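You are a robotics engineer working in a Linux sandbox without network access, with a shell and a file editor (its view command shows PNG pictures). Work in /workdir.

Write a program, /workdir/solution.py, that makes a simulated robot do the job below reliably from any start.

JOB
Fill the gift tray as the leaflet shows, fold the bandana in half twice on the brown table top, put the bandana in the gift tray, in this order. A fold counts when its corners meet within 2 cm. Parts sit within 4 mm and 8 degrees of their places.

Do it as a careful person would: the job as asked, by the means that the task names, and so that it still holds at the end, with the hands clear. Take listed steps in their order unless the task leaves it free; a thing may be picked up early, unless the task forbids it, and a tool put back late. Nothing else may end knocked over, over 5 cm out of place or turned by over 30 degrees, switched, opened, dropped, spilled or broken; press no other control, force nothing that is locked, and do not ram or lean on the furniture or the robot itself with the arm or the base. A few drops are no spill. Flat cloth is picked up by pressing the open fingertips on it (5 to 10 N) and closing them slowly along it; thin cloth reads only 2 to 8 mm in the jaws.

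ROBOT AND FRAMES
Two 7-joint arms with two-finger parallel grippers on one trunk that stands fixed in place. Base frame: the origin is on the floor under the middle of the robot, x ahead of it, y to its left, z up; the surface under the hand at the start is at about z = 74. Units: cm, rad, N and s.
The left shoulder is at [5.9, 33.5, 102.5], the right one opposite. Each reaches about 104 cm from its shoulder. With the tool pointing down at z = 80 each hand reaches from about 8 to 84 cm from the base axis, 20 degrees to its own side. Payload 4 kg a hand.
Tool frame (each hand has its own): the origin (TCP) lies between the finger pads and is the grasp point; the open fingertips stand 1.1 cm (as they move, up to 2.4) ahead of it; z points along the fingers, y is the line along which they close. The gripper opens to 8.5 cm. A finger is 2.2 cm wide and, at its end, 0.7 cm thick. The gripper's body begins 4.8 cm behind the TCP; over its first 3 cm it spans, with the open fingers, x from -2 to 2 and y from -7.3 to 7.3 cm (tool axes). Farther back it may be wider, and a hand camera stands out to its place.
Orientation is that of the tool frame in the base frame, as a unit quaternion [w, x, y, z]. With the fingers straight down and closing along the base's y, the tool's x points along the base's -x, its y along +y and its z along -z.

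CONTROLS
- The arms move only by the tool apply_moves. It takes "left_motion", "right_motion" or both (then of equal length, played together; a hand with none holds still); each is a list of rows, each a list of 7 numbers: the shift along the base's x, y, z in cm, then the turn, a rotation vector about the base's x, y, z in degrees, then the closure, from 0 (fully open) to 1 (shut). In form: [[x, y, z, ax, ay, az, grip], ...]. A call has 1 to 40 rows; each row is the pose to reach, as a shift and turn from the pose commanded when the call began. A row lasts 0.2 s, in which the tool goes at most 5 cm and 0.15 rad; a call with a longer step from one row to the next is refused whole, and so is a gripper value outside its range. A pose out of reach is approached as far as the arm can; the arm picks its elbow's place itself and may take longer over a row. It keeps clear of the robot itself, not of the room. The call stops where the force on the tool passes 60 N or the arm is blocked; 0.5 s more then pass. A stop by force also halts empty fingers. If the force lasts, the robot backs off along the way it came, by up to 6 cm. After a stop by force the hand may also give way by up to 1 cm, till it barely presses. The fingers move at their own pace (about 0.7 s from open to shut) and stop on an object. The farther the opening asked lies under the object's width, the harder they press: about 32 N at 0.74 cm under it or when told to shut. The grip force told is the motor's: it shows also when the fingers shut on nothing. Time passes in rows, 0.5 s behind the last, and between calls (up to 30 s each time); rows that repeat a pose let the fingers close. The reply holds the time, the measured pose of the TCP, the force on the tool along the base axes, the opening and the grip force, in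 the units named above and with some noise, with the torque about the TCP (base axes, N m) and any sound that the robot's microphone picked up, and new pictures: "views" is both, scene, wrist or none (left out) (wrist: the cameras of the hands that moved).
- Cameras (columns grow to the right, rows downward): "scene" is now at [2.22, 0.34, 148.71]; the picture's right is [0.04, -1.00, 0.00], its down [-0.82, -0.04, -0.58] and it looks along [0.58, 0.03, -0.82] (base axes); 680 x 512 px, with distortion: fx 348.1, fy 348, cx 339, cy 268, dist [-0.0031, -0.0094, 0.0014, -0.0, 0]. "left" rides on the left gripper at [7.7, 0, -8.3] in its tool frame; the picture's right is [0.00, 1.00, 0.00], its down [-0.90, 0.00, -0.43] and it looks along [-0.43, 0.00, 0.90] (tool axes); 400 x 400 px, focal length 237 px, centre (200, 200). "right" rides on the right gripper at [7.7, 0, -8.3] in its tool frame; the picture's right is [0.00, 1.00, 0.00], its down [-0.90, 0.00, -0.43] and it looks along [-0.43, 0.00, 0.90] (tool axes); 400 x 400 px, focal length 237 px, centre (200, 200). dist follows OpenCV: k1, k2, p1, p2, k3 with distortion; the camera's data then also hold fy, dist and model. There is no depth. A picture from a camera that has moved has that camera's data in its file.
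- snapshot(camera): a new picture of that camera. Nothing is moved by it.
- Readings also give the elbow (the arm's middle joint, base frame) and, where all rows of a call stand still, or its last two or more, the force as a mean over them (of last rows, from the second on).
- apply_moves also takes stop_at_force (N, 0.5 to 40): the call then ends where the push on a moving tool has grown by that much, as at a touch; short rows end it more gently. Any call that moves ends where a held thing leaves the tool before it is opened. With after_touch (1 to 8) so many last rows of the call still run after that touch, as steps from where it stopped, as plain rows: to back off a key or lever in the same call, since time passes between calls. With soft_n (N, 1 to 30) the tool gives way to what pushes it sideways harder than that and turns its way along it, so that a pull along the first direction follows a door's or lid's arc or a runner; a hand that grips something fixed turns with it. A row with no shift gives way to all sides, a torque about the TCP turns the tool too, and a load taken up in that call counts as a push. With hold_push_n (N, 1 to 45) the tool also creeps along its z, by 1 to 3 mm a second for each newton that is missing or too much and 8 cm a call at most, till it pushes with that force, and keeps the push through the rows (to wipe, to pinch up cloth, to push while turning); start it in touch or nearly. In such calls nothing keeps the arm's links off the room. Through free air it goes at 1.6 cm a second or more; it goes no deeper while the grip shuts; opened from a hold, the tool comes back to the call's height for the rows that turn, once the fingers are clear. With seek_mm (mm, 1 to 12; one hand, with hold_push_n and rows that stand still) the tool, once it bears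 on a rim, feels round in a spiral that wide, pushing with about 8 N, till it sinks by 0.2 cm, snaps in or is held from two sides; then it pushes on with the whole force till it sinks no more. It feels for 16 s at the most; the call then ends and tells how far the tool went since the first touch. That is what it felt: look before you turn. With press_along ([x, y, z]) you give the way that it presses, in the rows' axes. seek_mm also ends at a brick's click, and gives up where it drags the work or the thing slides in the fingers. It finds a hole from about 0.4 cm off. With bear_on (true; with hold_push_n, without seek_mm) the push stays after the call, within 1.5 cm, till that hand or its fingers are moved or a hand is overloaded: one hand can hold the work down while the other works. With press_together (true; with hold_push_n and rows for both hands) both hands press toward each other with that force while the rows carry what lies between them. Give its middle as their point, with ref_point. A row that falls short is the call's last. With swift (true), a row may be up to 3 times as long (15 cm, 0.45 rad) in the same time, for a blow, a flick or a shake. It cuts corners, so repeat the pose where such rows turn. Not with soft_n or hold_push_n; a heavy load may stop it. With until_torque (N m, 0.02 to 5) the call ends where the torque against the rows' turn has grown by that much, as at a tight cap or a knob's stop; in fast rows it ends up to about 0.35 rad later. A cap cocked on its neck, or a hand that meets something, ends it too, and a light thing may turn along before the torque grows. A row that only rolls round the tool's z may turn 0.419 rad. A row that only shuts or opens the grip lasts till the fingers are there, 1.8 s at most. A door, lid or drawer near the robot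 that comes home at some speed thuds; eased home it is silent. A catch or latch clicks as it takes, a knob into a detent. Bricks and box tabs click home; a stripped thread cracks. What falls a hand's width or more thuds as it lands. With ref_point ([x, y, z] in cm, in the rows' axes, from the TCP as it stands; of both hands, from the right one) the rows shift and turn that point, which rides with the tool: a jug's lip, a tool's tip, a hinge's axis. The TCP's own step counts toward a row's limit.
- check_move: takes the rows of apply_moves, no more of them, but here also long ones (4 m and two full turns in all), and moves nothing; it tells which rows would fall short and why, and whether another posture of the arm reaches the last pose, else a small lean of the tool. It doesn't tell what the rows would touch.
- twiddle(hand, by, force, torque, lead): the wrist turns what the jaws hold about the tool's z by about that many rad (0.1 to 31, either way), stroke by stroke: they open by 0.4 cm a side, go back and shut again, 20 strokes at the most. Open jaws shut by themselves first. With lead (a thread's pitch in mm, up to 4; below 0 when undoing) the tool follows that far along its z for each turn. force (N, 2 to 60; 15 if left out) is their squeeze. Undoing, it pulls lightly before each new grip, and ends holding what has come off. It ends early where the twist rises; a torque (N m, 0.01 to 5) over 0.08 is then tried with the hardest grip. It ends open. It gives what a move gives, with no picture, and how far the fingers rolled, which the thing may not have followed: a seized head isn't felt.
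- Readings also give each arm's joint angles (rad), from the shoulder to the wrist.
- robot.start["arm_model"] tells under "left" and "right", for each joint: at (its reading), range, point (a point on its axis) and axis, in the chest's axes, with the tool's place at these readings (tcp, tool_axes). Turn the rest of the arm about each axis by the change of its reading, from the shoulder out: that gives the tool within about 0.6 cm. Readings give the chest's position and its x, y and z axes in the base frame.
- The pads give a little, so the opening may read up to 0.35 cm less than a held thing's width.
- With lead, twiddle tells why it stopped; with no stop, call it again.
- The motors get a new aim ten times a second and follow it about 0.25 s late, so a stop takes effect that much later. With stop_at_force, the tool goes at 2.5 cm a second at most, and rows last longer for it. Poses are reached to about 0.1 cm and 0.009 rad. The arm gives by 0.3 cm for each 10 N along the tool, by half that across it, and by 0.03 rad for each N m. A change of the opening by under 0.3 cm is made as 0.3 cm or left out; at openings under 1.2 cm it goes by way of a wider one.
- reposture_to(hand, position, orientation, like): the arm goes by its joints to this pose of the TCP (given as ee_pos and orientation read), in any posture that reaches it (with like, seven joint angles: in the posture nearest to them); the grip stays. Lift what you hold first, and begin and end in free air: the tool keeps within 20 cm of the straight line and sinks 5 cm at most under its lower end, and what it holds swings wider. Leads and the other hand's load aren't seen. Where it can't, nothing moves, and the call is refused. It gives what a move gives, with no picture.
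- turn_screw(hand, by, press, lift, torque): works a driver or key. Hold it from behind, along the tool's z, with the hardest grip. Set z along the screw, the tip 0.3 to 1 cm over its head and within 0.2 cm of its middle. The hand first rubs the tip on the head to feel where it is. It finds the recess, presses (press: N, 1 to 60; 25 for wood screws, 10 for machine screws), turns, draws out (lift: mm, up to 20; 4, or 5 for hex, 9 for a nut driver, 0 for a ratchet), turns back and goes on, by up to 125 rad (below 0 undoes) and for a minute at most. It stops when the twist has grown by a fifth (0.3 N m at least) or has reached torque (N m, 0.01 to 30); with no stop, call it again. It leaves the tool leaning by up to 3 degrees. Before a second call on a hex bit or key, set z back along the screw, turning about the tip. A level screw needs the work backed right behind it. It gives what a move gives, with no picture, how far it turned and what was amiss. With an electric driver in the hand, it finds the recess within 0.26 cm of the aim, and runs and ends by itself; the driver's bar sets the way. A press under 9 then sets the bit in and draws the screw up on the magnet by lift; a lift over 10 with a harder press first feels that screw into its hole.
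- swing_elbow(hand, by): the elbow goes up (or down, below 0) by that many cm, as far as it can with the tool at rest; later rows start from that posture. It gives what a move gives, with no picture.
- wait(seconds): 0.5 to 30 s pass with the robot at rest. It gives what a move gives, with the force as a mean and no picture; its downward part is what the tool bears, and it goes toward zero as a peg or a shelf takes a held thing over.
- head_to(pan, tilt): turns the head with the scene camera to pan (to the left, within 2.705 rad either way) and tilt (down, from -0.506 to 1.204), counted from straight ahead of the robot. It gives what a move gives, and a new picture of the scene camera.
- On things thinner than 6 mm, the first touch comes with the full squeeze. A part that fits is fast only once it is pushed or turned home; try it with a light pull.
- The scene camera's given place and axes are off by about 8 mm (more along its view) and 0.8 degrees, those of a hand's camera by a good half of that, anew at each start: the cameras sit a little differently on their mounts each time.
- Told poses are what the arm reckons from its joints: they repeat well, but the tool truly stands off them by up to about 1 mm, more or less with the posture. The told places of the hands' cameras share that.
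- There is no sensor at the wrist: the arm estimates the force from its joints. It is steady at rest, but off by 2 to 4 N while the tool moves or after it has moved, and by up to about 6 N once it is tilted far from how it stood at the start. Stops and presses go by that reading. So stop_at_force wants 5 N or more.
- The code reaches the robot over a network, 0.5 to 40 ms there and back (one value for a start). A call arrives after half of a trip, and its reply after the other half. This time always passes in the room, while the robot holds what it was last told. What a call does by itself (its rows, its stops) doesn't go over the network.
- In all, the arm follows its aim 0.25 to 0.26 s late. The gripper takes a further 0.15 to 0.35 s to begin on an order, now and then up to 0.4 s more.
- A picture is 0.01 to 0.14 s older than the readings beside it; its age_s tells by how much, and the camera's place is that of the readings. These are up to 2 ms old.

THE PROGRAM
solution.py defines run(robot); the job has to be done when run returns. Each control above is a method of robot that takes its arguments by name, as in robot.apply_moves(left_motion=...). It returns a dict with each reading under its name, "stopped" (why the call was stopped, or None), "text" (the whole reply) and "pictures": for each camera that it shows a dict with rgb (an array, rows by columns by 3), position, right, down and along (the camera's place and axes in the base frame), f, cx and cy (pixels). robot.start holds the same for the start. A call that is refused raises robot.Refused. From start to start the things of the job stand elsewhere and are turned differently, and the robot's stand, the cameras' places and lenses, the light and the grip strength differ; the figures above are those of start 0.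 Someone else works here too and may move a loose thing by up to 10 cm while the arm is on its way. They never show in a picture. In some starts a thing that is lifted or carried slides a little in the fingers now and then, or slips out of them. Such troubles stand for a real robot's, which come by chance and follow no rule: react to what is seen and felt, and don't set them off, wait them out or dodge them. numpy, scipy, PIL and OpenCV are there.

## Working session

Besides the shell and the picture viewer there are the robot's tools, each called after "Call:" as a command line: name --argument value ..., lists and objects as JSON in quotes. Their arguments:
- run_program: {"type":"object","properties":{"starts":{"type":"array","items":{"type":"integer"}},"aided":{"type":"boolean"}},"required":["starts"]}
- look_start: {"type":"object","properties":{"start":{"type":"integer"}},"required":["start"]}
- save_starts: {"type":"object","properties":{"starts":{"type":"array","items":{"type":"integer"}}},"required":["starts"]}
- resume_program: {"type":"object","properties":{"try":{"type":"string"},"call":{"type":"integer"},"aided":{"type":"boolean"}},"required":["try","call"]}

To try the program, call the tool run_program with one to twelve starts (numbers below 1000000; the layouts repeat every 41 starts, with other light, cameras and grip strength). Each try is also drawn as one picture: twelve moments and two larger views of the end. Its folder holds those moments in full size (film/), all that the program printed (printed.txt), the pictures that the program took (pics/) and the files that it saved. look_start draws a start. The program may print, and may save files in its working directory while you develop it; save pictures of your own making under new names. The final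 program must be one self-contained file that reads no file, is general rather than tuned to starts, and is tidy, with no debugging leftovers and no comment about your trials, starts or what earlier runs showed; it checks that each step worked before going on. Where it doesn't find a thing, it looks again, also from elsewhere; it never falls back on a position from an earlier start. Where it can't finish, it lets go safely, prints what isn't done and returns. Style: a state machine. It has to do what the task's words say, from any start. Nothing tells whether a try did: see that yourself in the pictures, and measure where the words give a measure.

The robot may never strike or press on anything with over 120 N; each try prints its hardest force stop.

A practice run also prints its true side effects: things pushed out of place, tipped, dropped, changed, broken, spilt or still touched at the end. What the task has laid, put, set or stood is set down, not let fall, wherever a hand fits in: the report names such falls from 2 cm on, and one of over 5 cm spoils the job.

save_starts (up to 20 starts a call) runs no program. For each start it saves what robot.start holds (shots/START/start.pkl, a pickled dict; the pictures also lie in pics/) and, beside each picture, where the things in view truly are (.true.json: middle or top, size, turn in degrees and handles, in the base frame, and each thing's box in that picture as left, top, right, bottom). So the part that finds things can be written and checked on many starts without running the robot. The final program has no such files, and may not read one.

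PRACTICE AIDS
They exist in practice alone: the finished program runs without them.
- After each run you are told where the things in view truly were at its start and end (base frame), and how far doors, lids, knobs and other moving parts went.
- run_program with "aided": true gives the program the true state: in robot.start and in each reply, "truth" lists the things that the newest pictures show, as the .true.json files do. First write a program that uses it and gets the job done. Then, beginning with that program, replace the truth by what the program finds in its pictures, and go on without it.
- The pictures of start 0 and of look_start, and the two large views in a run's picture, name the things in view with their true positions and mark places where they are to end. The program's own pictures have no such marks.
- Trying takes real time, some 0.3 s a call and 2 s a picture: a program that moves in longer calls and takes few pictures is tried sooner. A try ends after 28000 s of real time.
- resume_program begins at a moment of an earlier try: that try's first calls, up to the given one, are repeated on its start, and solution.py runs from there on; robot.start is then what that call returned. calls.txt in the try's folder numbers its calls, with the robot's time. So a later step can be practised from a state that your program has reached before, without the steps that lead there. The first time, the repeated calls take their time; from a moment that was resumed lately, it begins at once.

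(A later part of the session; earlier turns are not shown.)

View /workdir/tmp/a.png

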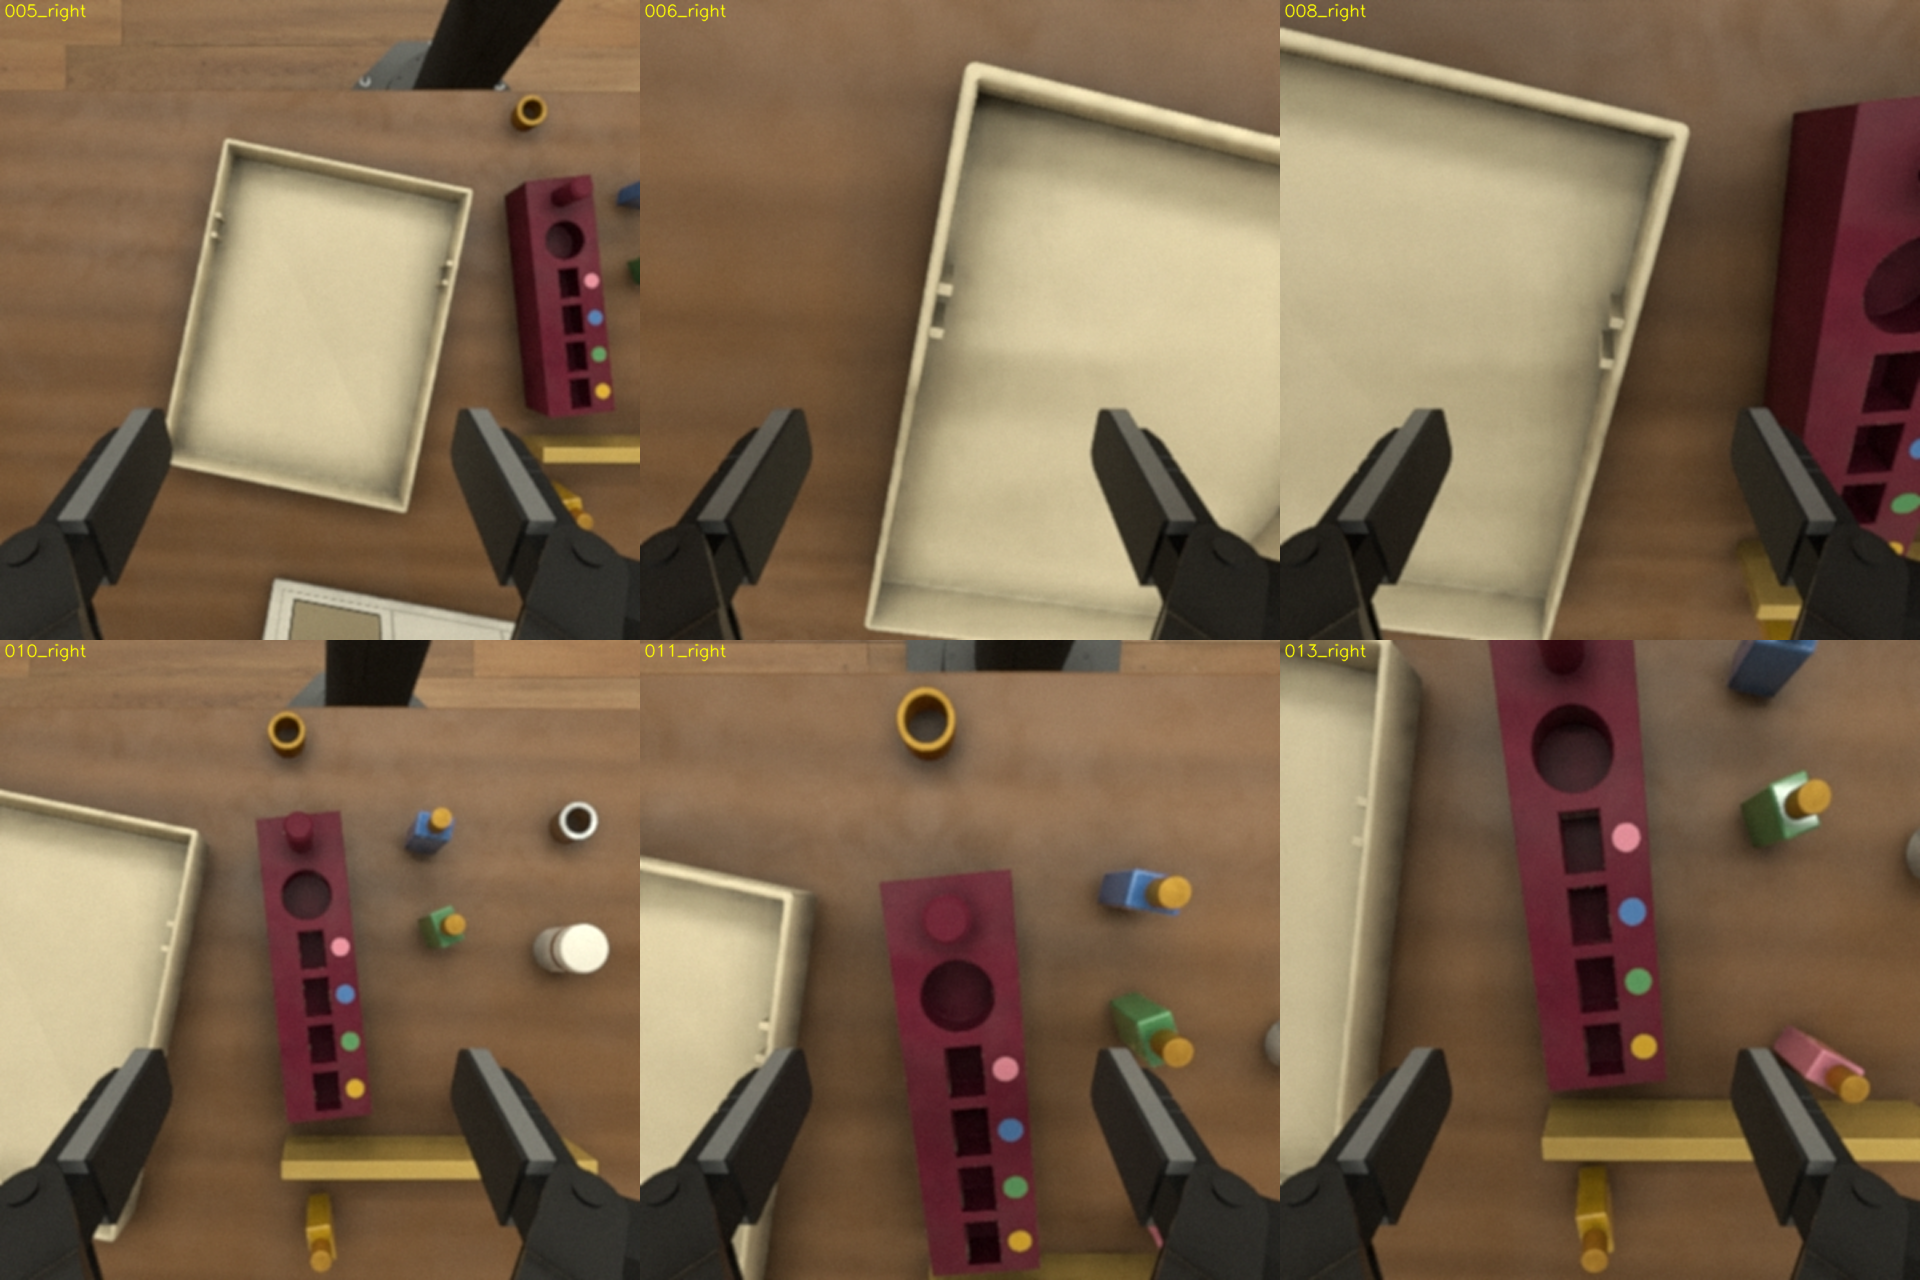

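View /workdir/tmp/b.png

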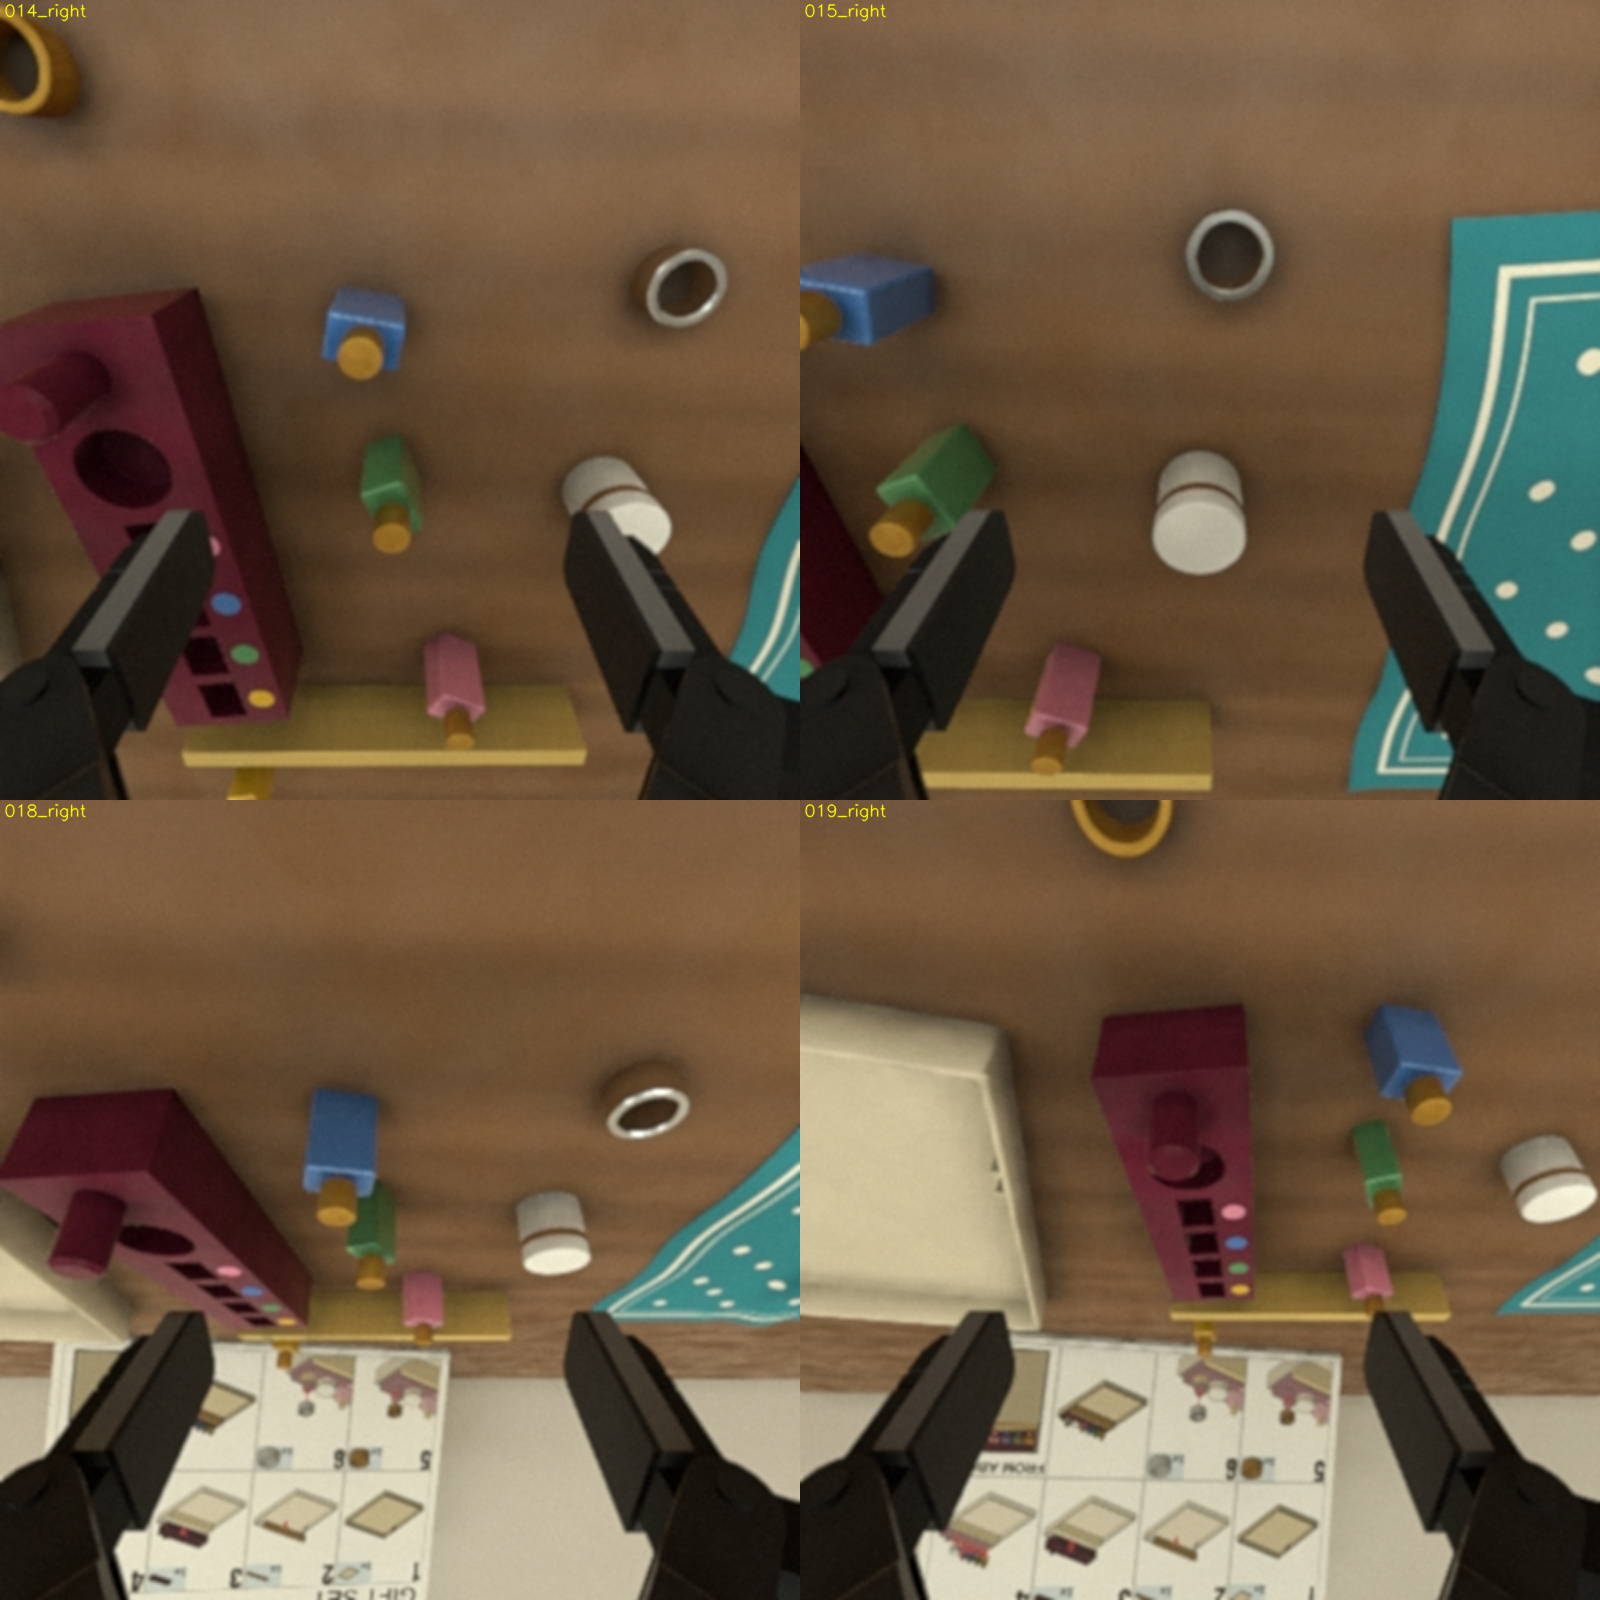

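View /workdir/tmp/c.png

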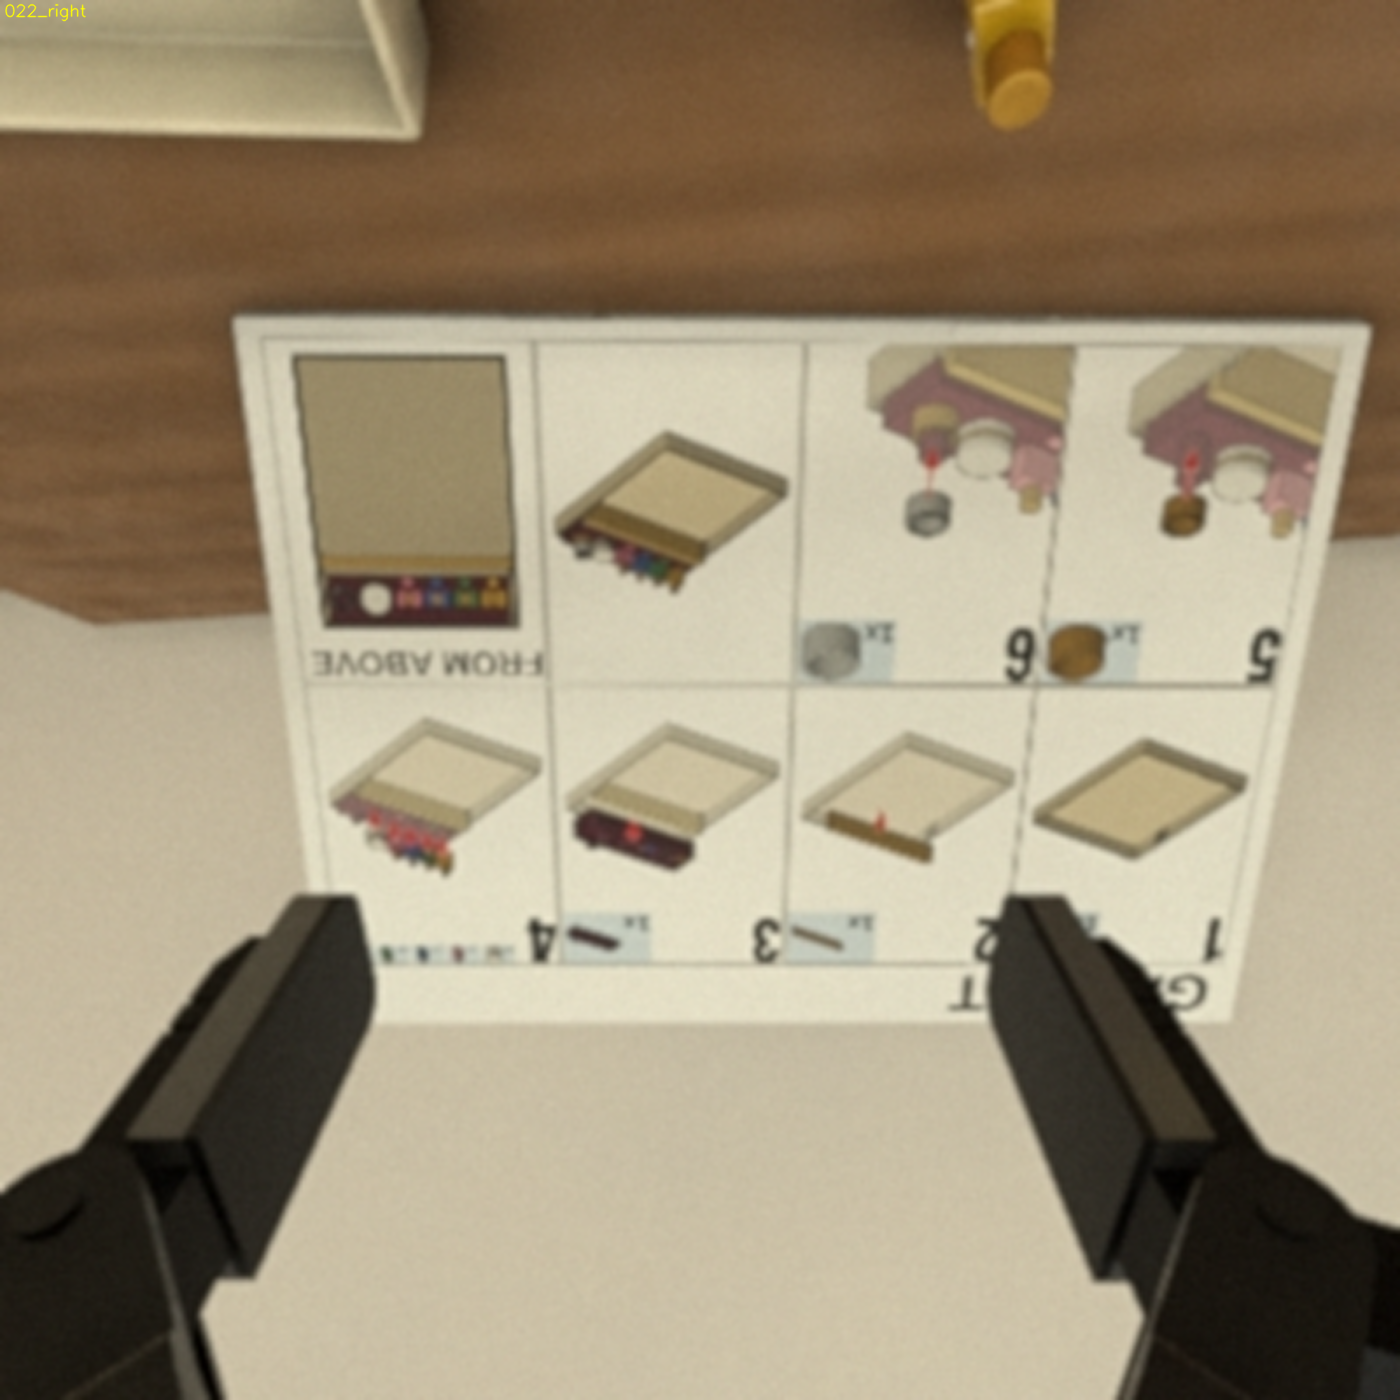

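```bash
cd /workdir; cat > dev/truth.py <<'E'
import json, glob, numpy as np
def truth(s):
    t={}
    for c in ['scene','left','right']:
        for th in json.load(open(f'/workdir/shots/{s}/pics/000_{c}.true.json'))['things']:
            t[th['name']+('_top' if 'top' in th else '')]=th
    return t
E
cat > tmp/st.py <<'E'
import sys; sys.path.insert(0,'dev')
from truth import *
import pickle
R=np.array([5.9,-33.5]); L=np.array([5.9,33.5])
names=['divider bar','velvet insert','yellow miniature','green miniature','blue miniature','pink miniature','hand cream pot','gold scarf ring','silver scarf ring']
def outline(th):
    c=np.array(th['centre'][:2]); a=np.radians(th['yaw']); sx,sy=th['size'][0]/2,th['size'][1]/2
    if 'pot' in th['name'] or 'ring' in th['name']:
        t=np.linspace(0,2*np.pi,30); return c+sx*np.c_[np.cos(t),np.sin(t)]
    u=np.linspace(-1,1,60); P=np.vstack([np.c_[u*sx,u*0+sy],np.c_[u*sx,u*0-sy],np.c_[u*0+sx,u*sy],np.c_[u*0-sx,u*sy]])
    return c+P@np.array([[np.cos(a),np.sin(a)],[-np.sin(a),np.cos(a)]])
for s in range(40):
    t=truth(s); tr=t['gift tray']; a=np.radians(tr['yaw']); c=np.array(tr['centre'][:2]); ex=np.array([np.cos(a),np.sin(a)]); ey=np.array([-ex[1],ex[0]])
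    d=[np.linalg.norm(c+ey*10.8+ex*k-R) for k in(-8.5,0,8.5)]
    tb=t['brown table top_top']['top']
    ds=[np.linalg.norm(np.array(t[n]['centre'][:2])-R) if n in t else 0 for n in names]
    gaps=[]
    for n in names:
        if n not in t: gaps.append(-1); continue
        o=outline(t[n]); gaps.append(min(np.linalg.norm(o[:,None]-outline(t[m])[None],axis=2).min() for m in names+['gift tray'] if m!=n and m in t))
    st=pickle.load(open(f'shots/{s}/start.pkl','rb'))
    cs=np.array(t['bandana']['own_corners'])[:,:2]; e=cs[1]-cs[0]
    print(f"{s:2d} tb{tb[0]:.0f} yaw{tr['yaw']:5.0f} ins",np.round(d).astype(int),'parts',np.round(ds).astype(int),'gap %.1f'%min(gaps),'band',np.round(np.degrees(np.arctan2(e[1],e[0]))+90), 'rel',np.round(np.array(t['bandana']['centre'][:2])-tb[:2]),'tray',np.round(c-tb[:2]),'q3',st['left_joint angles'][2],st['right_joint angles'][2])
print(truth(1)['leaflet'])
E
python3 tmp/st.py
```

```text
 0 tb70 yaw   78 ins [37 39 42] parts [68 52 69 55 49 66 62 37 56] gap 2.1 band 4.0 rel [-14.  31.] tray [-15. -33.] q3 -0.705 -1.08
 1 tb70 yaw    7 ins [42 50 59] parts [73 55 68 45 47 51 35 40 41] gap 2.1 band 6.0 rel [-14.  31.] tray [-13. -38.] q3 -0.386 1.173
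 2 tb76 yaw   36 ins [39 46 53] parts [71 61 43 67 48 75 51 60 50] gap 3.2 band 22.0 rel [-14.  32.] tray [-18. -41.] q3 -0.792 -1.367
 3 tb70 yaw  113 ins [53 46 39] parts [62 70 37 46 45 51 52 50 57] gap 2.9 band 14.0 rel [-17.  30.] tray [-17. -42.] q3 -0.089 0.906
 4 tb66 yaw  -77 ins [57 59 62] parts [68 56 49 57 42 37 27 37 41] gap 3.0 band 3.0 rel [-12.  31.] tray [-11. -37.] q3 -0.693 -1.395
 5 tb76 yaw -174 ins [64 56 48] parts [72 62 53 44 50 76 63 50 48] gap 1.6 band -3.0 rel [-13.  30.] tray [-17. -41.] q3 -0.49 -1.442
 6 tb70 yaw   -1 ins [33 42 50] parts [63 71 50 51 52 56 63 61 47] gap 2.2 band 11.0 rel [-15.  32.] tray [-24. -34.] q3 -0.635 -1.471
 7 tb80 yaw  -87 ins [76 77 79] parts [72 63 49 83 47 52 54 70 86] gap 2.4 band 5.0 rel [-18.  30.] tray [ -9. -40.] q3 -0.539 -1.243
 8 tb70 yaw    6 ins [43 51 59] parts [63 61 71 38 50 48 47 38 44] gap 1.6 band 16.0 rel [-11.  31.] tray [-13. -41.] q3 -0.569 1.075
 9 tb66 yaw   81 ins [37 36 36] parts [60 53 31 37 67 70 35 44 50] gap 2.1 band 20.0 rel [-12.  31.] tray [-14. -34.] q3 -0.414 -1.592
10 tb80 yaw  161 ins [65 57 48] parts [82 65 54 60 50 69 52 65 47] gap 3.2 band -15.0 rel [-13.  33.] tray [-20. -45.] q3 -0.745 -1.468
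11 tb70 yaw  -61 ins [58 62 68] parts [64 57 64 75 75 54 47 38 48] gap 2.1 band -9.0 rel [-12.  32.] tray [-12. -41.] q3 -0.445 1.176
12 tb70 yaw  -55 ins [57 61 66] parts [73 64 59 42 58 46 33 75 51] gap 2.5 band 4.0 rel [-16.  27.] tray [-12. -40.] q3 -0.45 -1.21
13 tb70 yaw  172 ins [57 48 40] parts [67 57 76 42 51 49 42 57 77] gap 1.6 band 8.0 rel [-12.  30.] tray [-18. -41.] q3 -0.642 -1.452
14 tb86 yaw   91 ins [61 57 55] parts [85 68 46 64 57 64 57 56 56] gap 2.5 band -0.0 rel [-14.  32.] tray [-15. -41.] q3 -0.113 1.152
15 tb70 yaw  -25 ins [53 61 69] parts [76 64 40 58 50 53 42 61 50] gap 3.5 band 3.0 rel [-16.  34.] tray [ -9. -41.] q3 -0.426 1.14
16 tb80 yaw  162 ins [74 66 58] parts [76 61 71 48 57 71 52 53 51] gap 1.7 band -3.0 rel [-17.  29.] tray [-12. -39.] q3 -0.379 0.984
17 tb80 yaw  -89 ins [78 80 83] parts [71 64 79 54 54 50 66 55 76] gap 1.9 band 8.0 rel [-18.  31.] tray [ -9. -39.] q3 0.143 0.759
18 tb70 yaw -116 ins [66 66 66] parts [58 52 53 62 42 48 45 30 63] gap 2.1 band 1.0 rel [-17.  30.] tray [-14. -38.] q3 -0.136 0.529
19 tb70 yaw  160 ins [66 58 49] parts [71 58 48 50 42 39 48 43 48] gap 2.6 band 6.0 rel [-10.  32.] tray [-10. -42.] q3 -0.651 1.377
20 tb66 yaw    1 ins [36 45 53] parts [60 51 62 36 57 41 46 39 66] gap 1.8 band 15.0 rel [-15.  34.] tray [-15. -39.] q3 -0.721 -1.503
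21 tb76 yaw  -19 ins [52 60 69] parts [61 60 73 53 54 55 37 47 47] gap 2.5 band 4.0 rel [-16.  27.] tray [-14. -43.] q3 -0.134 1.276
22 tb76 yaw  -91 ins [60 62 64] parts [70 57 39 53 64 47 51 45 44] gap 2.6 band -18.0 rel [-12.  33.] tray [-21. -36.] q3 -0.124 0.724
23 tb66 yaw -112 ins [62 61 61] parts [46 47 57 32 41 31 51 63 62] gap 2.7 band 0.0 rel [-15.  33.] tray [-12. -38.] q3 0.143 0.873
24 tb80 yaw  -18 ins [57 64 72] parts [85 72 58 60 61 55 61 55 49] gap 2.8 band 9.0 rel [-11.  31.] tray [-14. -39.] q3 -0.459 -1.173
25 tb86 yaw  -75 ins [74 78 82] parts [80 67 73 44 55 55 52 50 62] gap 1.9 band 6.0 rel [-15.  32.] tray [-14. -38.] q3 -0.518 0.805
26 tb76 yaw   10 ins [49 57 65] parts [67 56 48 70 37 52 45 57 42] gap 2.2 band 17.0 rel [-15.  33.] tray [-11. -36.] q3 0.14 0.883
27 tb76 yaw  166 ins [75 67 59] parts [65 58 50 70 58 45 39 41 72] gap 2.6 band 2.0 rel [-12.  33.] tray [-12. -43.] q3 0.14 0.723
28 tb70 yaw   15 ins [47 54 62] parts [61 54 67 69 36 66 50 40 45] gap 2.7 band 4.0 rel [-16.  30.] tray [-10. -41.] q3 0.141 0.518
29 tb80 yaw  -68 ins [72 76 82] parts [74 65 63 56 64 71 81 55 42] gap 2.7 band 13.0 rel [-17.  31.] tray [-10. -43.] q3 -0.499 1.204
30 tb70 yaw -103 ins [62 62 64] parts [61 56 40 36 41 51 50 41 47] gap 2.6 band 16.0 rel [-12.  32.] tray [-17. -39.] q3 -0.066 1.042
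31 tb66 yaw   80 ins [37 39 42] parts [70 56 53 46 32 51 68 42 49] gap 2.5 band 4.0 rel [-16.  27.] tray [-11. -32.] q3 -0.675 -0.815
32 tb76 yaw -168 ins [73 65 58] parts [70 64 42 46 52 79 47 49 74] gap 2.1 band 18.0 rel [-15.  31.] tray [-10. -37.] q3 -0.391 -1.356
33 tb76 yaw  138 ins [68 59 51] parts [65 55 76 42 46 53 62 44 48] gap 2.5 band 5.0 rel [-19.  30.] tray [-10. -46.] q3 -0.522 1.009
34 tb70 yaw  -54 ins [55 61 68] parts [65 56 47 72 43 49 28 34 44] gap 3.0 band 7.0 rel [-16.  32.] tray [-14. -41.] q3 -0.326 -1.559
35 tb66 yaw  -88 ins [54 56 58] parts [54 47 59 63 31 29 37 30 38] gap 1.7 band 14.0 rel [-14.  30.] tray [-16. -33.] q3 0.129 0.679
36 tb66 yaw   -1 ins [42 51 59] parts [60 55 36 45 49 67 42 66 50] gap 1.7 band -1.0 rel [-15.  29.] tray [ -9. -36.] q3 -0.735 -1.08
37 tb70 yaw -106 ins [63 64 66] parts [68 45 47 37 49 72 58 37 32] gap 3.3 band -1.0 rel [-16.  31.] tray [-17. -40.] q3 0.084 0.997
38 tb70 yaw -162 ins [59 53 47] parts [68 59 46 47 50 44 33 41 48] gap 2.0 band 3.0 rel [-14.  30.] tray [-21. -44.] q3 -0.639 -1.213
39 tb70 yaw  151 ins [58 50 41] parts [67 59 51 44 58 46 53 51 56] gap 2.4 band 10.0 rel [-13.  31.] tray [-13. -39.] q3 -0.546 1.014
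{'name': 'leaflet', 'centre': [86.6, -43.8, 87.3], 'size': [42.0, 19.3, 26.5], 'yaw': -91.0, 'tilt': 0, 'foot_top_z': [74.0, 100.5], 'box': [66, 271, 287, 396]}
```

```bash
cd /workdir; cat > dev/base1.py <<'E'
import numpy as np, cv2, pickle, time
from scipy.spatial.transform import Rotation as Rot
np.set_printoptions(precision=2, suppress=True, linewidth=200)
def rotv(v): return Rot.from_rotvec(np.asarray(v,float), degrees=True).as_matrix()
def down(yaw):
    return rotv([0,0,yaw]) @ np.diag([-1., 1., -1.])
def qmat(q):
    return Rot.from_quat([q[1], q[2], q[3], q[0]]).as_matrix()
def tip(w): return 1.1+np.sqrt(32.66-(w/2-0.55)**2)-4.355
def lean(R, direction, deg):
    d=np.array([direction[0],direction[1],0.]); d/=np.linalg.norm(d)
    return rotv(np.cross([0,0,-1.],d)*deg)@R
def unit(v): v=np.asarray(v,float); return v/np.linalg.norm(v)
class Bot:
    def __init__(s, robot):
        s.r = robot; s.last = robot.start; s.log=[]; s.truth={}
        s.grip={h: float(np.clip(1-robot.start[h+'_gripper_width']/8.5,0,1)) for h in ('left','right')}
        for h in s.grip:
            if robot.start[h+'_grasp_force']>5: s.grip[h]=1.
        s.take(robot.start)
    def pose(s, h):
        return np.array(s.last[h+'_ee_pos'], float), qmat(s.last[h+'_orientation'])
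    def take(s, rep, tag=''):
        if 'left_ee_pos' in rep: s.last = rep
        for t in rep.get('truth',[]): s.truth[t['name']+('_top' if 'top' in t else '')]=t
        s.log.append((tag, rep))
        return rep
    def path(s, tag='', step=4.5, astep=0.14, hold=0, views=None, opts={}, quiet=False, **way):
        """way: hand -> list of (p,R,grip)"""
        rows={h:[] for h in way}; base={h:s.pose(h) for h in way}; cur={h:(*base[h],s.grip[h]) for h in way}
        for k in range(len(next(iter(way.values())))):
            n=1; seg={}
            for h in way:
                p,R,g=way[h][k]; p0,R0,g0=cur[h]
                p=p0 if p is None else np.array(p,float); R=R0 if R is None else R; g=g0 if g is None else g
                rv=Rot.from_matrix(R@R0.T).as_rotvec(); seg[h]=(p,R,g,rv)
                n=max(n,int(np.ceil(max(np.linalg.norm(p-p0)/step,np.linalg.norm(rv)/astep)-1e-6)))
            for h in way:
                p,R,g,rv=seg[h]; p0,R0,g0=cur[h]
                for i in range(1,n+1):
                    Ri=Rot.from_rotvec(rv*i/n).as_matrix()@R0
                    rows[h].append([*map(float,p0+(p-p0)*i/n-base[h][0]),*map(float,Rot.from_matrix(Ri@base[h][1].T).as_rotvec(degrees=True)),float(g0+(g-g0)*i/n)])
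                cur[h]=(p,R,g)
        for h in way: rows[h]+= [rows[h][-1]]*hold; s.grip[h]=cur[h][2]
        return s.raw(tag,views,opts,target={h:cur[h][0] for h in way},**rows)
    def raw(s, tag='', views=None, opts={}, target=None, **rows):
        kw=dict(opts)
        if views: kw['views']=views
        t0=time.time()
        rep=s.take(s.r.apply_moves(**{h+'_motion':r for h,r in rows.items()},**kw),tag)
        for h in rows:
            s.grip[h]=rows[h][-1][6]
            p=s.pose(h)[0]
            print(f"{tag:10s} {h[0]} t{rep['time_s']:.1f} ({time.time()-t0:.1f}s) p",p,'err',(p-target[h]) if target else '','stop',rep['stopped'],'F',rep[h+'_force'],'w',rep[h+'_gripper_width'],'gf',rep[h+'_grasp_force'],'q',np.array(rep[h+'_joint angles']))
        if views and 'bandana' in s.truth: s.cloth()
        return rep
    def cloth(s):
        t=s.truth['bandana']; print('    cloth',t['own_corners'],'open',t.get('lies_open'),'top',t['top_z'],{k:v for k,v in t.items() if k not in('name','centre','corners','top_z','own_corners','lies_open')})
    def go(s,h,p=None,R=None,g=None,tag='',**kw):
        return s.path(tag,**{h:[(p,R,g)]},**kw)
    def snap(s,c):
        r=s.take(s.r.snapshot(camera=c),'snap'); 
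        if 'bandana' in s.truth: s.cloth()
        return r
    def save(s):
        pickle.dump(s.log, open('log.pkl', 'wb'))
E
cat dev/base1.py > solution.py; cat >> solution.py <<'E'
def run(robot):
    b = Bot(robot)
    try: exp(b, robot)
    finally: b.save()
def exp(b, robot):
    A,B,C,D=[np.array(c) for c in b.truth['bandana']['own_corners']]
    # finger geometry on the bare table
    b.go('right',[40,-50,85],down(-30),tag='away')
    for g in (0,0.25,0.5,0.75,0.9,1):
        b.go('right',[40,-50,77.5],None,g,tag='g',hold=4)
        r=b.go('right',[40,-50,74],None,g,tag='touch',step=0.2,opts=dict(stop_at_force=6))
        print('   tip model', tip(r['right_gripper_width']))
    print(r['text'])
    b.go('right',[40,-50,90],None,0.5,tag='up')
    # pinch corners A (left) and B (right): closing along the near edge
    e=unit(A-B); f=unit((D+C)/2-(A+B)/2)
    yaw=np.degrees(np.arctan2(e[1],e[0]))-90
    pa=A-e*2.5+f*1.2; pb=B+e*2.5+f*1.2
    z=lambda p,h: np.array([p[0],p[1],h])
    R=down(yaw)
    b.path('over',left=[(z(pa,90),R,0.55)],right=[(z(pb,90),R,0.55)])
    b.path('near',left=[(z(pa,77.2),R,0.55)],right=[(z(pb,77.2),R,0.55)],views='both')
    still=lambda g:[0,0,0,0,0,0,g]
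    for h in('left','right'):
        r=b.raw('press',opts=dict(hold_push_n=7),**{h:[still(0.55)]*6+[still(g) for g in np.linspace(0.55,1,10)]+[still(1)]*3},views='wrist')
    print(r['text'])
    L=np.linalg.norm((D+C)/2-(A+B)/2)
    qa=D-e*2.5-f*1.2; qb=C+e*2.5-f*1.2
    def arc(p,q,t,h=12): return z(p+(q-p)*(1-np.cos(np.pi*t))/2, 76.6+h*np.sin(np.pi*t)+1.0*t)
    def way(ts): return dict(left=[(arc(pa,qa,t),lean(R,f,35*t),1) for t in ts],right=[(arc(pb,qb,t),lean(R,f,35*t),1) for t in ts])
    b.path('lift',step=2,views='both',**way(np.linspace(0.05,0.25,5)))
    b.path('mid',step=2,views='both',**way(np.linspace(0.3,0.6,7)))
    b.path('end',step=2,views='both',**way(np.linspace(0.65,1,8)))
    b.path('open',left=[(None,None,0.6)],right=[(None,None,0.6)],hold=3,views='both')
    b.path('up',left=[(z(qa-f*10,92),R,0.)],right=[(z(qb-f*20,92),R,0.)],views='both')
E
```

```text
(no output)
```

Call:
run_program --starts '[0]' --aided true

```text
start 0: the program ran to its end; ended at 63 s after 23 calls; force stops 0; side effects: none; picture: runs/005_start0/film.png
truly, at the start (base frame, cm): gift tray middle [55.1, -31.2, 75.5], turned 78.0 degrees; divider bar middle [66.0, -1.5, 75.8], turned -90.0 degrees; velvet insert middle [52.6, -9.8, 77.3], turned -174.0 degrees; yellow miniature middle [70.9, -9.4, 76.5], turned -170.0 degrees; green miniature middle [49.9, -1.0, 76.5], turned 21.0 degrees; blue miniature middle [43.3, -1.8, 76.5], turned 80.0 degrees; pink miniature middle [62.0, 2.0, 76.5], turned 62.0 degrees; hand cream pot middle [51.4, 8.2, 75.6], turned 172.0 degrees; gold scarf ring middle [35.7, -11.8, 74.7], turned -62.0 degrees; silver scarf ring middle [42.2, 9.1, 74.7], turned 12.0 degrees; bandana middle [56.4, 33.0, 74.2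], its own corners [[38.9, 47.7, 74.2], [41.2, 16.0, 74.1], [73.7, 17.4, 74.3], [71.8, 50.4, 74.1]], 94% lying open; brown table top top [70.5, 2.0, 74.0], turned -90.0 degrees; gift tray top [58.9, -32.0, 74.4], turned 78.0 degrees
truly, at the end (base frame, cm): gift tray middle [55.1, -31.2, 75.5], turned 78.0 degrees; divider bar middle [66.0, -1.5, 75.8], turned -90.0 degrees; velvet insert middle [52.6, -9.8, 77.3], turned -174.0 degrees; yellow miniature middle [70.9, -9.4, 76.5], turned -170.0 degrees; green miniature middle [49.9, -1.0, 76.5], turned 21.0 degrees; blue miniature middle [43.3, -1.8, 76.5], turned 80.0 degrees; pink miniature middle [62.0, 2.0, 76.5], turned 62.0 degrees; hand cream pot middle [51.4, 8.2, 75.6], turned 172.0 degrees; gold scarf ring middle [35.7, -11.8, 74.7], turned -62.0 degrees; silver scarf ring middle [42.2, 9.1, 74.7], turned 12.0 degrees; bandana middle [69.4, 33.7, 74.4], its own corners [[72.0, 47.6, 74.3], [72.9, 19.7, 74.4], [73.9, 17.4, 74.1], [71.6, 50.7, 74.1]], 47% lying open; brown table top top [70.5, 2.0, 74.0], turned -90.0 degrees
s: [0.656, 1.162, -0.757, 1.073, 0.756, 1.141, 1.843]
right_elbow: [36.88, -10.1, 119.6]
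right joints allow a turn about the tool's z of: [5.76, -1.396]
chest position: [-0.03, -0.0, 102.48]
chest axes: [[1.0, 0.0, 0.0002], [0.0, 1.0, 0.0001], [-0.0002, -0.0001, 1.0]]
head pan, tilt: [0.044, 0.956]
lift       l t50.9 (7.9s) p [44.58 45.16 84.99] err [-0.17 -0.5  -0.35] stop None F [-0.5, -10.7, -0.4] w 0.3 gf 9.6 q [-0.95  0.59 -0.85  2.05  0.71  0.64  2.72]
lift       r t50.9 (7.9s) p [46.29 18.92 84.84] err [-0.34  0.17 -0.5 ] stop None F [-3.2, 9.9, -1.1] w 0.23 gf 31.9 q [ 0.68  1.04 -0.72  1.01  0.79  1.24  1.87]
    cloth [[43.8, 46.1, 81.3], [45.5, 18.2, 80.9], [73.7, 17.4, 74.3], [71.6, 50.6, 74.1]] open 0.81 top 84.0 {}
mid        l t54.3 (10.9s) p [60.37 46.38 88.6 ] err [ 0.13 -0.57 -0.01] stop None F [0.6, -14.3, -0.3] w 0.34 gf 11.4 q [-0.82  0.71 -0.83  1.73  0.77  0.64  2.72]
mid        r t54.3 (10.9s) p [61.62 19.85 88.51] err [-0.3   0.46 -0.1 ] stop None F [-3.5, 13.5, -0.4] w 0.23 gf 31.9 q [ 0.71  1.15 -0.63  0.61  0.88  1.28  2.1 ]
    cloth [[60.3, 47.5, 85.0], [61.8, 19.4, 84.5], [73.8, 17.4, 74.3], [71.6, 50.6, 74.1]] open 0.44 top 88.0 {}
end        l t57.2 (10.7s) p [71.   46.94 77.55] err [ 0.22 -0.89 -0.05] stop None F [-0.4, -17.4, -0.5] w 0.23 gf 31.7 q [-0.3   0.87 -0.04  1.71  1.13 -0.11  2.2 ]
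end        r t57.2 (10.7s) p [72.18 20.35 77.79] err [-0.14  0.53  0.19] stop None F [-3.5, 17.5, -1.2] w 0.23 gf 31.7 q [ 0.71  1.38 -0.51  0.52  1.09  0.97  2.  ]
    cloth [[72.2, 47.6, 74.2], [73.3, 19.5, 74.4], [73.9, 17.4, 74.1], [71.6, 50.6, 74.1]] open 0.43 top 77.7 {}
open       l t60.2 (11.4s) p [70.94 46.59 77.44] err [-0.06 -0.35 -0.11] stop None F [-1.4, 0.8, -0.4] w 3.46 gf 0.0 q [-0.3   0.88 -0.05  1.71  1.13 -0.11  2.19]
open       r t60.2 (11.4s) p [72.02 20.67 77.7 ] err [-0.16  0.32 -0.09] stop None F [-2.7, -0.8, 0.0] w 3.46 gf 0.0 q [ 0.72  1.38 -0.51  0.52  1.08  0.96  2.  ]
    cloth [[72.0, 47.6, 74.3], [72.9, 19.7, 74.4], [73.9, 17.4, 74.1], [71.6, 50.7, 74.1]] open 0.47 top 77.0 {}
up         l t63.2 (5.8s) p [60.6  49.74 92.17] err [-0.2   2.53  0.17] stop None F [0.0, 0.7, 0.4] w 8.51 gf 0.1 q [-0.64  0.84 -0.78  1.21  0.62  1.31  2.94]
up         r t63.2 (5.8s) p [53.32 16.59 91.68] err [ 0.96 -1.98 -0.32] stop None F [-0.6, -1.6, 0.3] w 8.51 gf 0.0 q [ 0.73  1.18 -0.67  0.35  0.65  1.72  2.27]
    cloth [[72.0, 47.6, 74.3], [72.9, 19.7, 74.4], [73.9, 17.4, 74.1], [71.6, 50.7, 74.1]] open 0.47 top 77.0 {}
```

```bash
cd /workdir; grep -v '^left_\|^right_\|^chest\|^head\|^time' runs/005_start0/printed.txt | head -34 | cut -c1-220; P=runs/005_start0/pics; ls $P/*.png | tr '\n' ' '
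```

```text
away       r t2.7 (2.8s) p [ 40.04 -49.96  85.1 ] err [0.04 0.04 0.1 ] stop None F [-0.9, -0.9, -1.6] w 8.51 gf 0.1 q [-1.06  0.62 -0.85  1.99  0.64  0.83  2.46]
g          r t5.2 (4.5s) p [ 39.94 -50.08  77.39] err [-0.06 -0.08 -0.11] stop None F [0.5, 0.3, -1.4] w 8.51 gf 0.0 q [-0.94  0.75 -0.68  2.06  0.82  0.63  2.3 ]
touch      r t8.6 (7.7s) p [ 39.98 -50.01  75.06] err [-0.02 -0.01  1.06] stop stopped in row 14 (right hand): the force on the tool changed by as much as was asked; the commanded pose now lies on the row's line, as far 
   tip model 1.0962038564057188
g          r t10.1 (1.5s) p [ 39.99 -50.01  77.49] err [-0.01 -0.01 -0.01] stop None F [-0.9, -0.9, -2.2] w 6.42 gf 0.1 q [-0.94  0.75 -0.68  2.06  0.82  0.63  2.31]
touch      r t12.9 (2.6s) p [ 40.   -50.05  75.75] err [ 0.   -0.05  1.75] stop stopped in row 11 (right hand): the force on the tool changed by as much as was asked; the commanded pose now lies on the row's line, as far
   tip model 1.8031024109837865
g          r t14.4 (2.1s) p [ 39.97 -49.95  77.48] err [-0.03  0.05 -0.02] stop None F [-0.3, -0.9, -3.0] w 4.26 gf 0.0 q [-0.94  0.75 -0.69  2.06  0.82  0.63  2.3 ]
touch      r t16.6 (2.4s) p [ 40.05 -50.01  76.24] err [ 0.05 -0.01  2.24] stop stopped in row 9 (right hand): the force on the tool changed by as much as was asked; the commanded pose now lies on the row's line, as far 
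   tip model 2.2371398379866463
g          r t18.1 (1.5s) p [ 39.92 -49.96  77.45] err [-0.08  0.04 -0.05] stop None F [-1.4, -0.6, -3.0] w 2.13 gf 0.2 q [-0.94  0.75 -0.68  2.06  0.82  0.63  2.3 ]
touch      r t20.1 (2.8s) p [ 40.   -49.95  76.4 ] err [0.   0.05 2.4 ] stop stopped in row 7 (right hand): the force on the tool changed by as much as was asked; the commanded pose now lies on the row's line, as far alo
   tip model 2.4366408003316575
g          r t21.6 (1.6s) p [ 40.   -50.03  77.51] err [ 0.   -0.03  0.01] stop None F [-0.7, -0.7, -2.1] w 0.87 gf 0.1 q [-0.94  0.75 -0.69  2.05  0.82  0.63  2.31]
touch      r t23.8 (2.2s) p [ 39.98 -49.98  76.42] err [-0.02  0.02  2.42] stop stopped in row 8 (right hand): the force on the tool changed by as much as was asked; the commanded pose now lies on the row's line, as far 
   tip model 2.4587356431672607
g          r t25.3 (2.6s) p [ 40.02 -50.03  77.49] err [ 0.02 -0.03 -0.01] stop None F [-0.6, 0.3, -3.3] w 0.0 gf 1.9 q [-0.94  0.75 -0.69  2.05  0.82  0.63  2.31]
touch      r t27.3 (2.6s) p [ 39.99 -49.99  76.38] err [-0.01  0.01  2.38] stop stopped in row 8 (right hand): the force on the tool changed by as much as was asked; the commanded pose now lies on the row's line, as far 
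   tip model 2.4333653187888693
right joints allow a turn about the tool's z of: [6.283, -1.047]
stopped in row 8 (right hand): the force on the tool changed by as much as was asked; the commanded pose now lies on the row's line, as far along as the tool got
up         r t28.6 (1.6s) p [ 39.97 -50.05  90.  ] err [-0.03 -0.05  0.  ] stop None F [-0.9, -1.1, -2.8] w 4.22 gf 0.1 q [-1.13  0.54 -0.95  1.93  0.54  0.95  2.54]
over       l t32.4 (4.0s) p [40.3  45.31 89.99] err [ 0.02  0.03 -0.01] stop None F [-0.1, -0.6, 0.6] w 3.8 gf 0.1 q [-1.04  0.51 -0.96  1.97  0.52  0.93  2.88]
over       r t32.4 (4.0s) p [42.3  18.57 89.96] err [ 0.08  0.   -0.04] stop None F [-0.9, -1.4, -2.5] w 3.91 gf 0.1 q [ 0.67  1.02 -0.83  0.92  0.69  1.43  1.91]
near       l t33.5 (4.0s) p [40.21 45.22 77.2 ] err [-0.07 -0.06  0.  ] stop None F [-1.6, 1.5, 0.1] w 3.8 gf 0.1 q [-0.82  0.73 -0.67  2.11  0.84  0.59  2.6 ]
near       r t33.5 (4.0s) p [42.18 18.57 77.24] err [-0.04  0.    0.04] stop None F [-0.3, 0.4, -1.3] w 3.91 gf 0.1 q [ 0.65  1.16 -0.76  1.07  0.75  1.17  1.85]
    cloth [[38.9, 47.7, 74.2], [41.2, 16.0, 74.1], [73.7, 17.4, 74.3], [71.8, 50.4, 74.1]] open 0.94 top 76.0 {}
press      l t43.9 (27.1s) p [40.34 45.19 76.53] err  stop None F [-1.0, -1.9, 7.6] w 0.27 gf 8.3 q [-0.8   0.74 -0.65  2.12  0.87  0.56  2.58]
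    cloth [[39.0, 46.3, 74.0], [41.0, 16.1, 74.1], [73.5, 17.4, 74.3], [72.0, 50.6, 74.1]] open 0.94 top 75.6 {}
press      r t48.6 (16.4s) p [42.12 19.14 76.56] err  stop None F [0.0, 5.2, 6.9] w 0.23 gf 32.0 q [ 0.66  1.16 -0.76  1.07  0.76  1.14  1.84]
    cloth [[39.1, 46.2, 74.0], [40.9, 17.8, 74.1], [73.6, 17.4, 74.3], [71.9, 50.6, 74.1]] open 0.94 top 75.4 {}
right joints allow a turn about the tool's z of: [5.76, -1.396]
lift       l t50.9 (7.9s) p [44.58 45.16 84.99] err [-0.17 -0.5  -0.35] stop None F [-0.5, -10.7, -0.4] w 0.3 gf 9.6 q [-0.95  0.59 -0.85  2.05  0.71  0.64  2.72]
lift       r t50.9 (7.9s) p [46.29 18.92 84.84] err [-0.34  0.17 -0.5 ] stop None F [-3.2, 9.9, -1.1] w 0.23 gf 31.9 q [ 0.68  1.04 -0.72  1.01  0.79  1.24  1.87]
runs/005_start0/pics/000_left.png runs/005_start0/pics/000_right.png runs/005_start0/pics/000_scene.png runs/005_start0/pics/021_left.png runs/005_start0/pics/021_right.png runs/005_start0/pics/021_scene.png runs/005_start0/pics/022_left.png runs/005_start0/pics/024_right.png runs/005_start0/pics/025_left.png runs/005_start0/pics/025_right.png runs/005_start0/pics/025_scene.png runs/005_start0/pics/026_left.png runs/005_start0/pics/026_right.png runs/005_start0/pics/026_scene.png runs/005_start0/pics/027_left.png runs/005_start0/pics/027_right.png runs/005_start0/pics/027_scene.png runs/005_start0/pics/028_left.png runs/005_start0/pics/028_right.png runs/005_start0/pics/028_scene.png runs/005_start0/pics/029_left.png runs/005_start0/pics/029_right.png runs/005_start0/pics/029_scene.png 
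```

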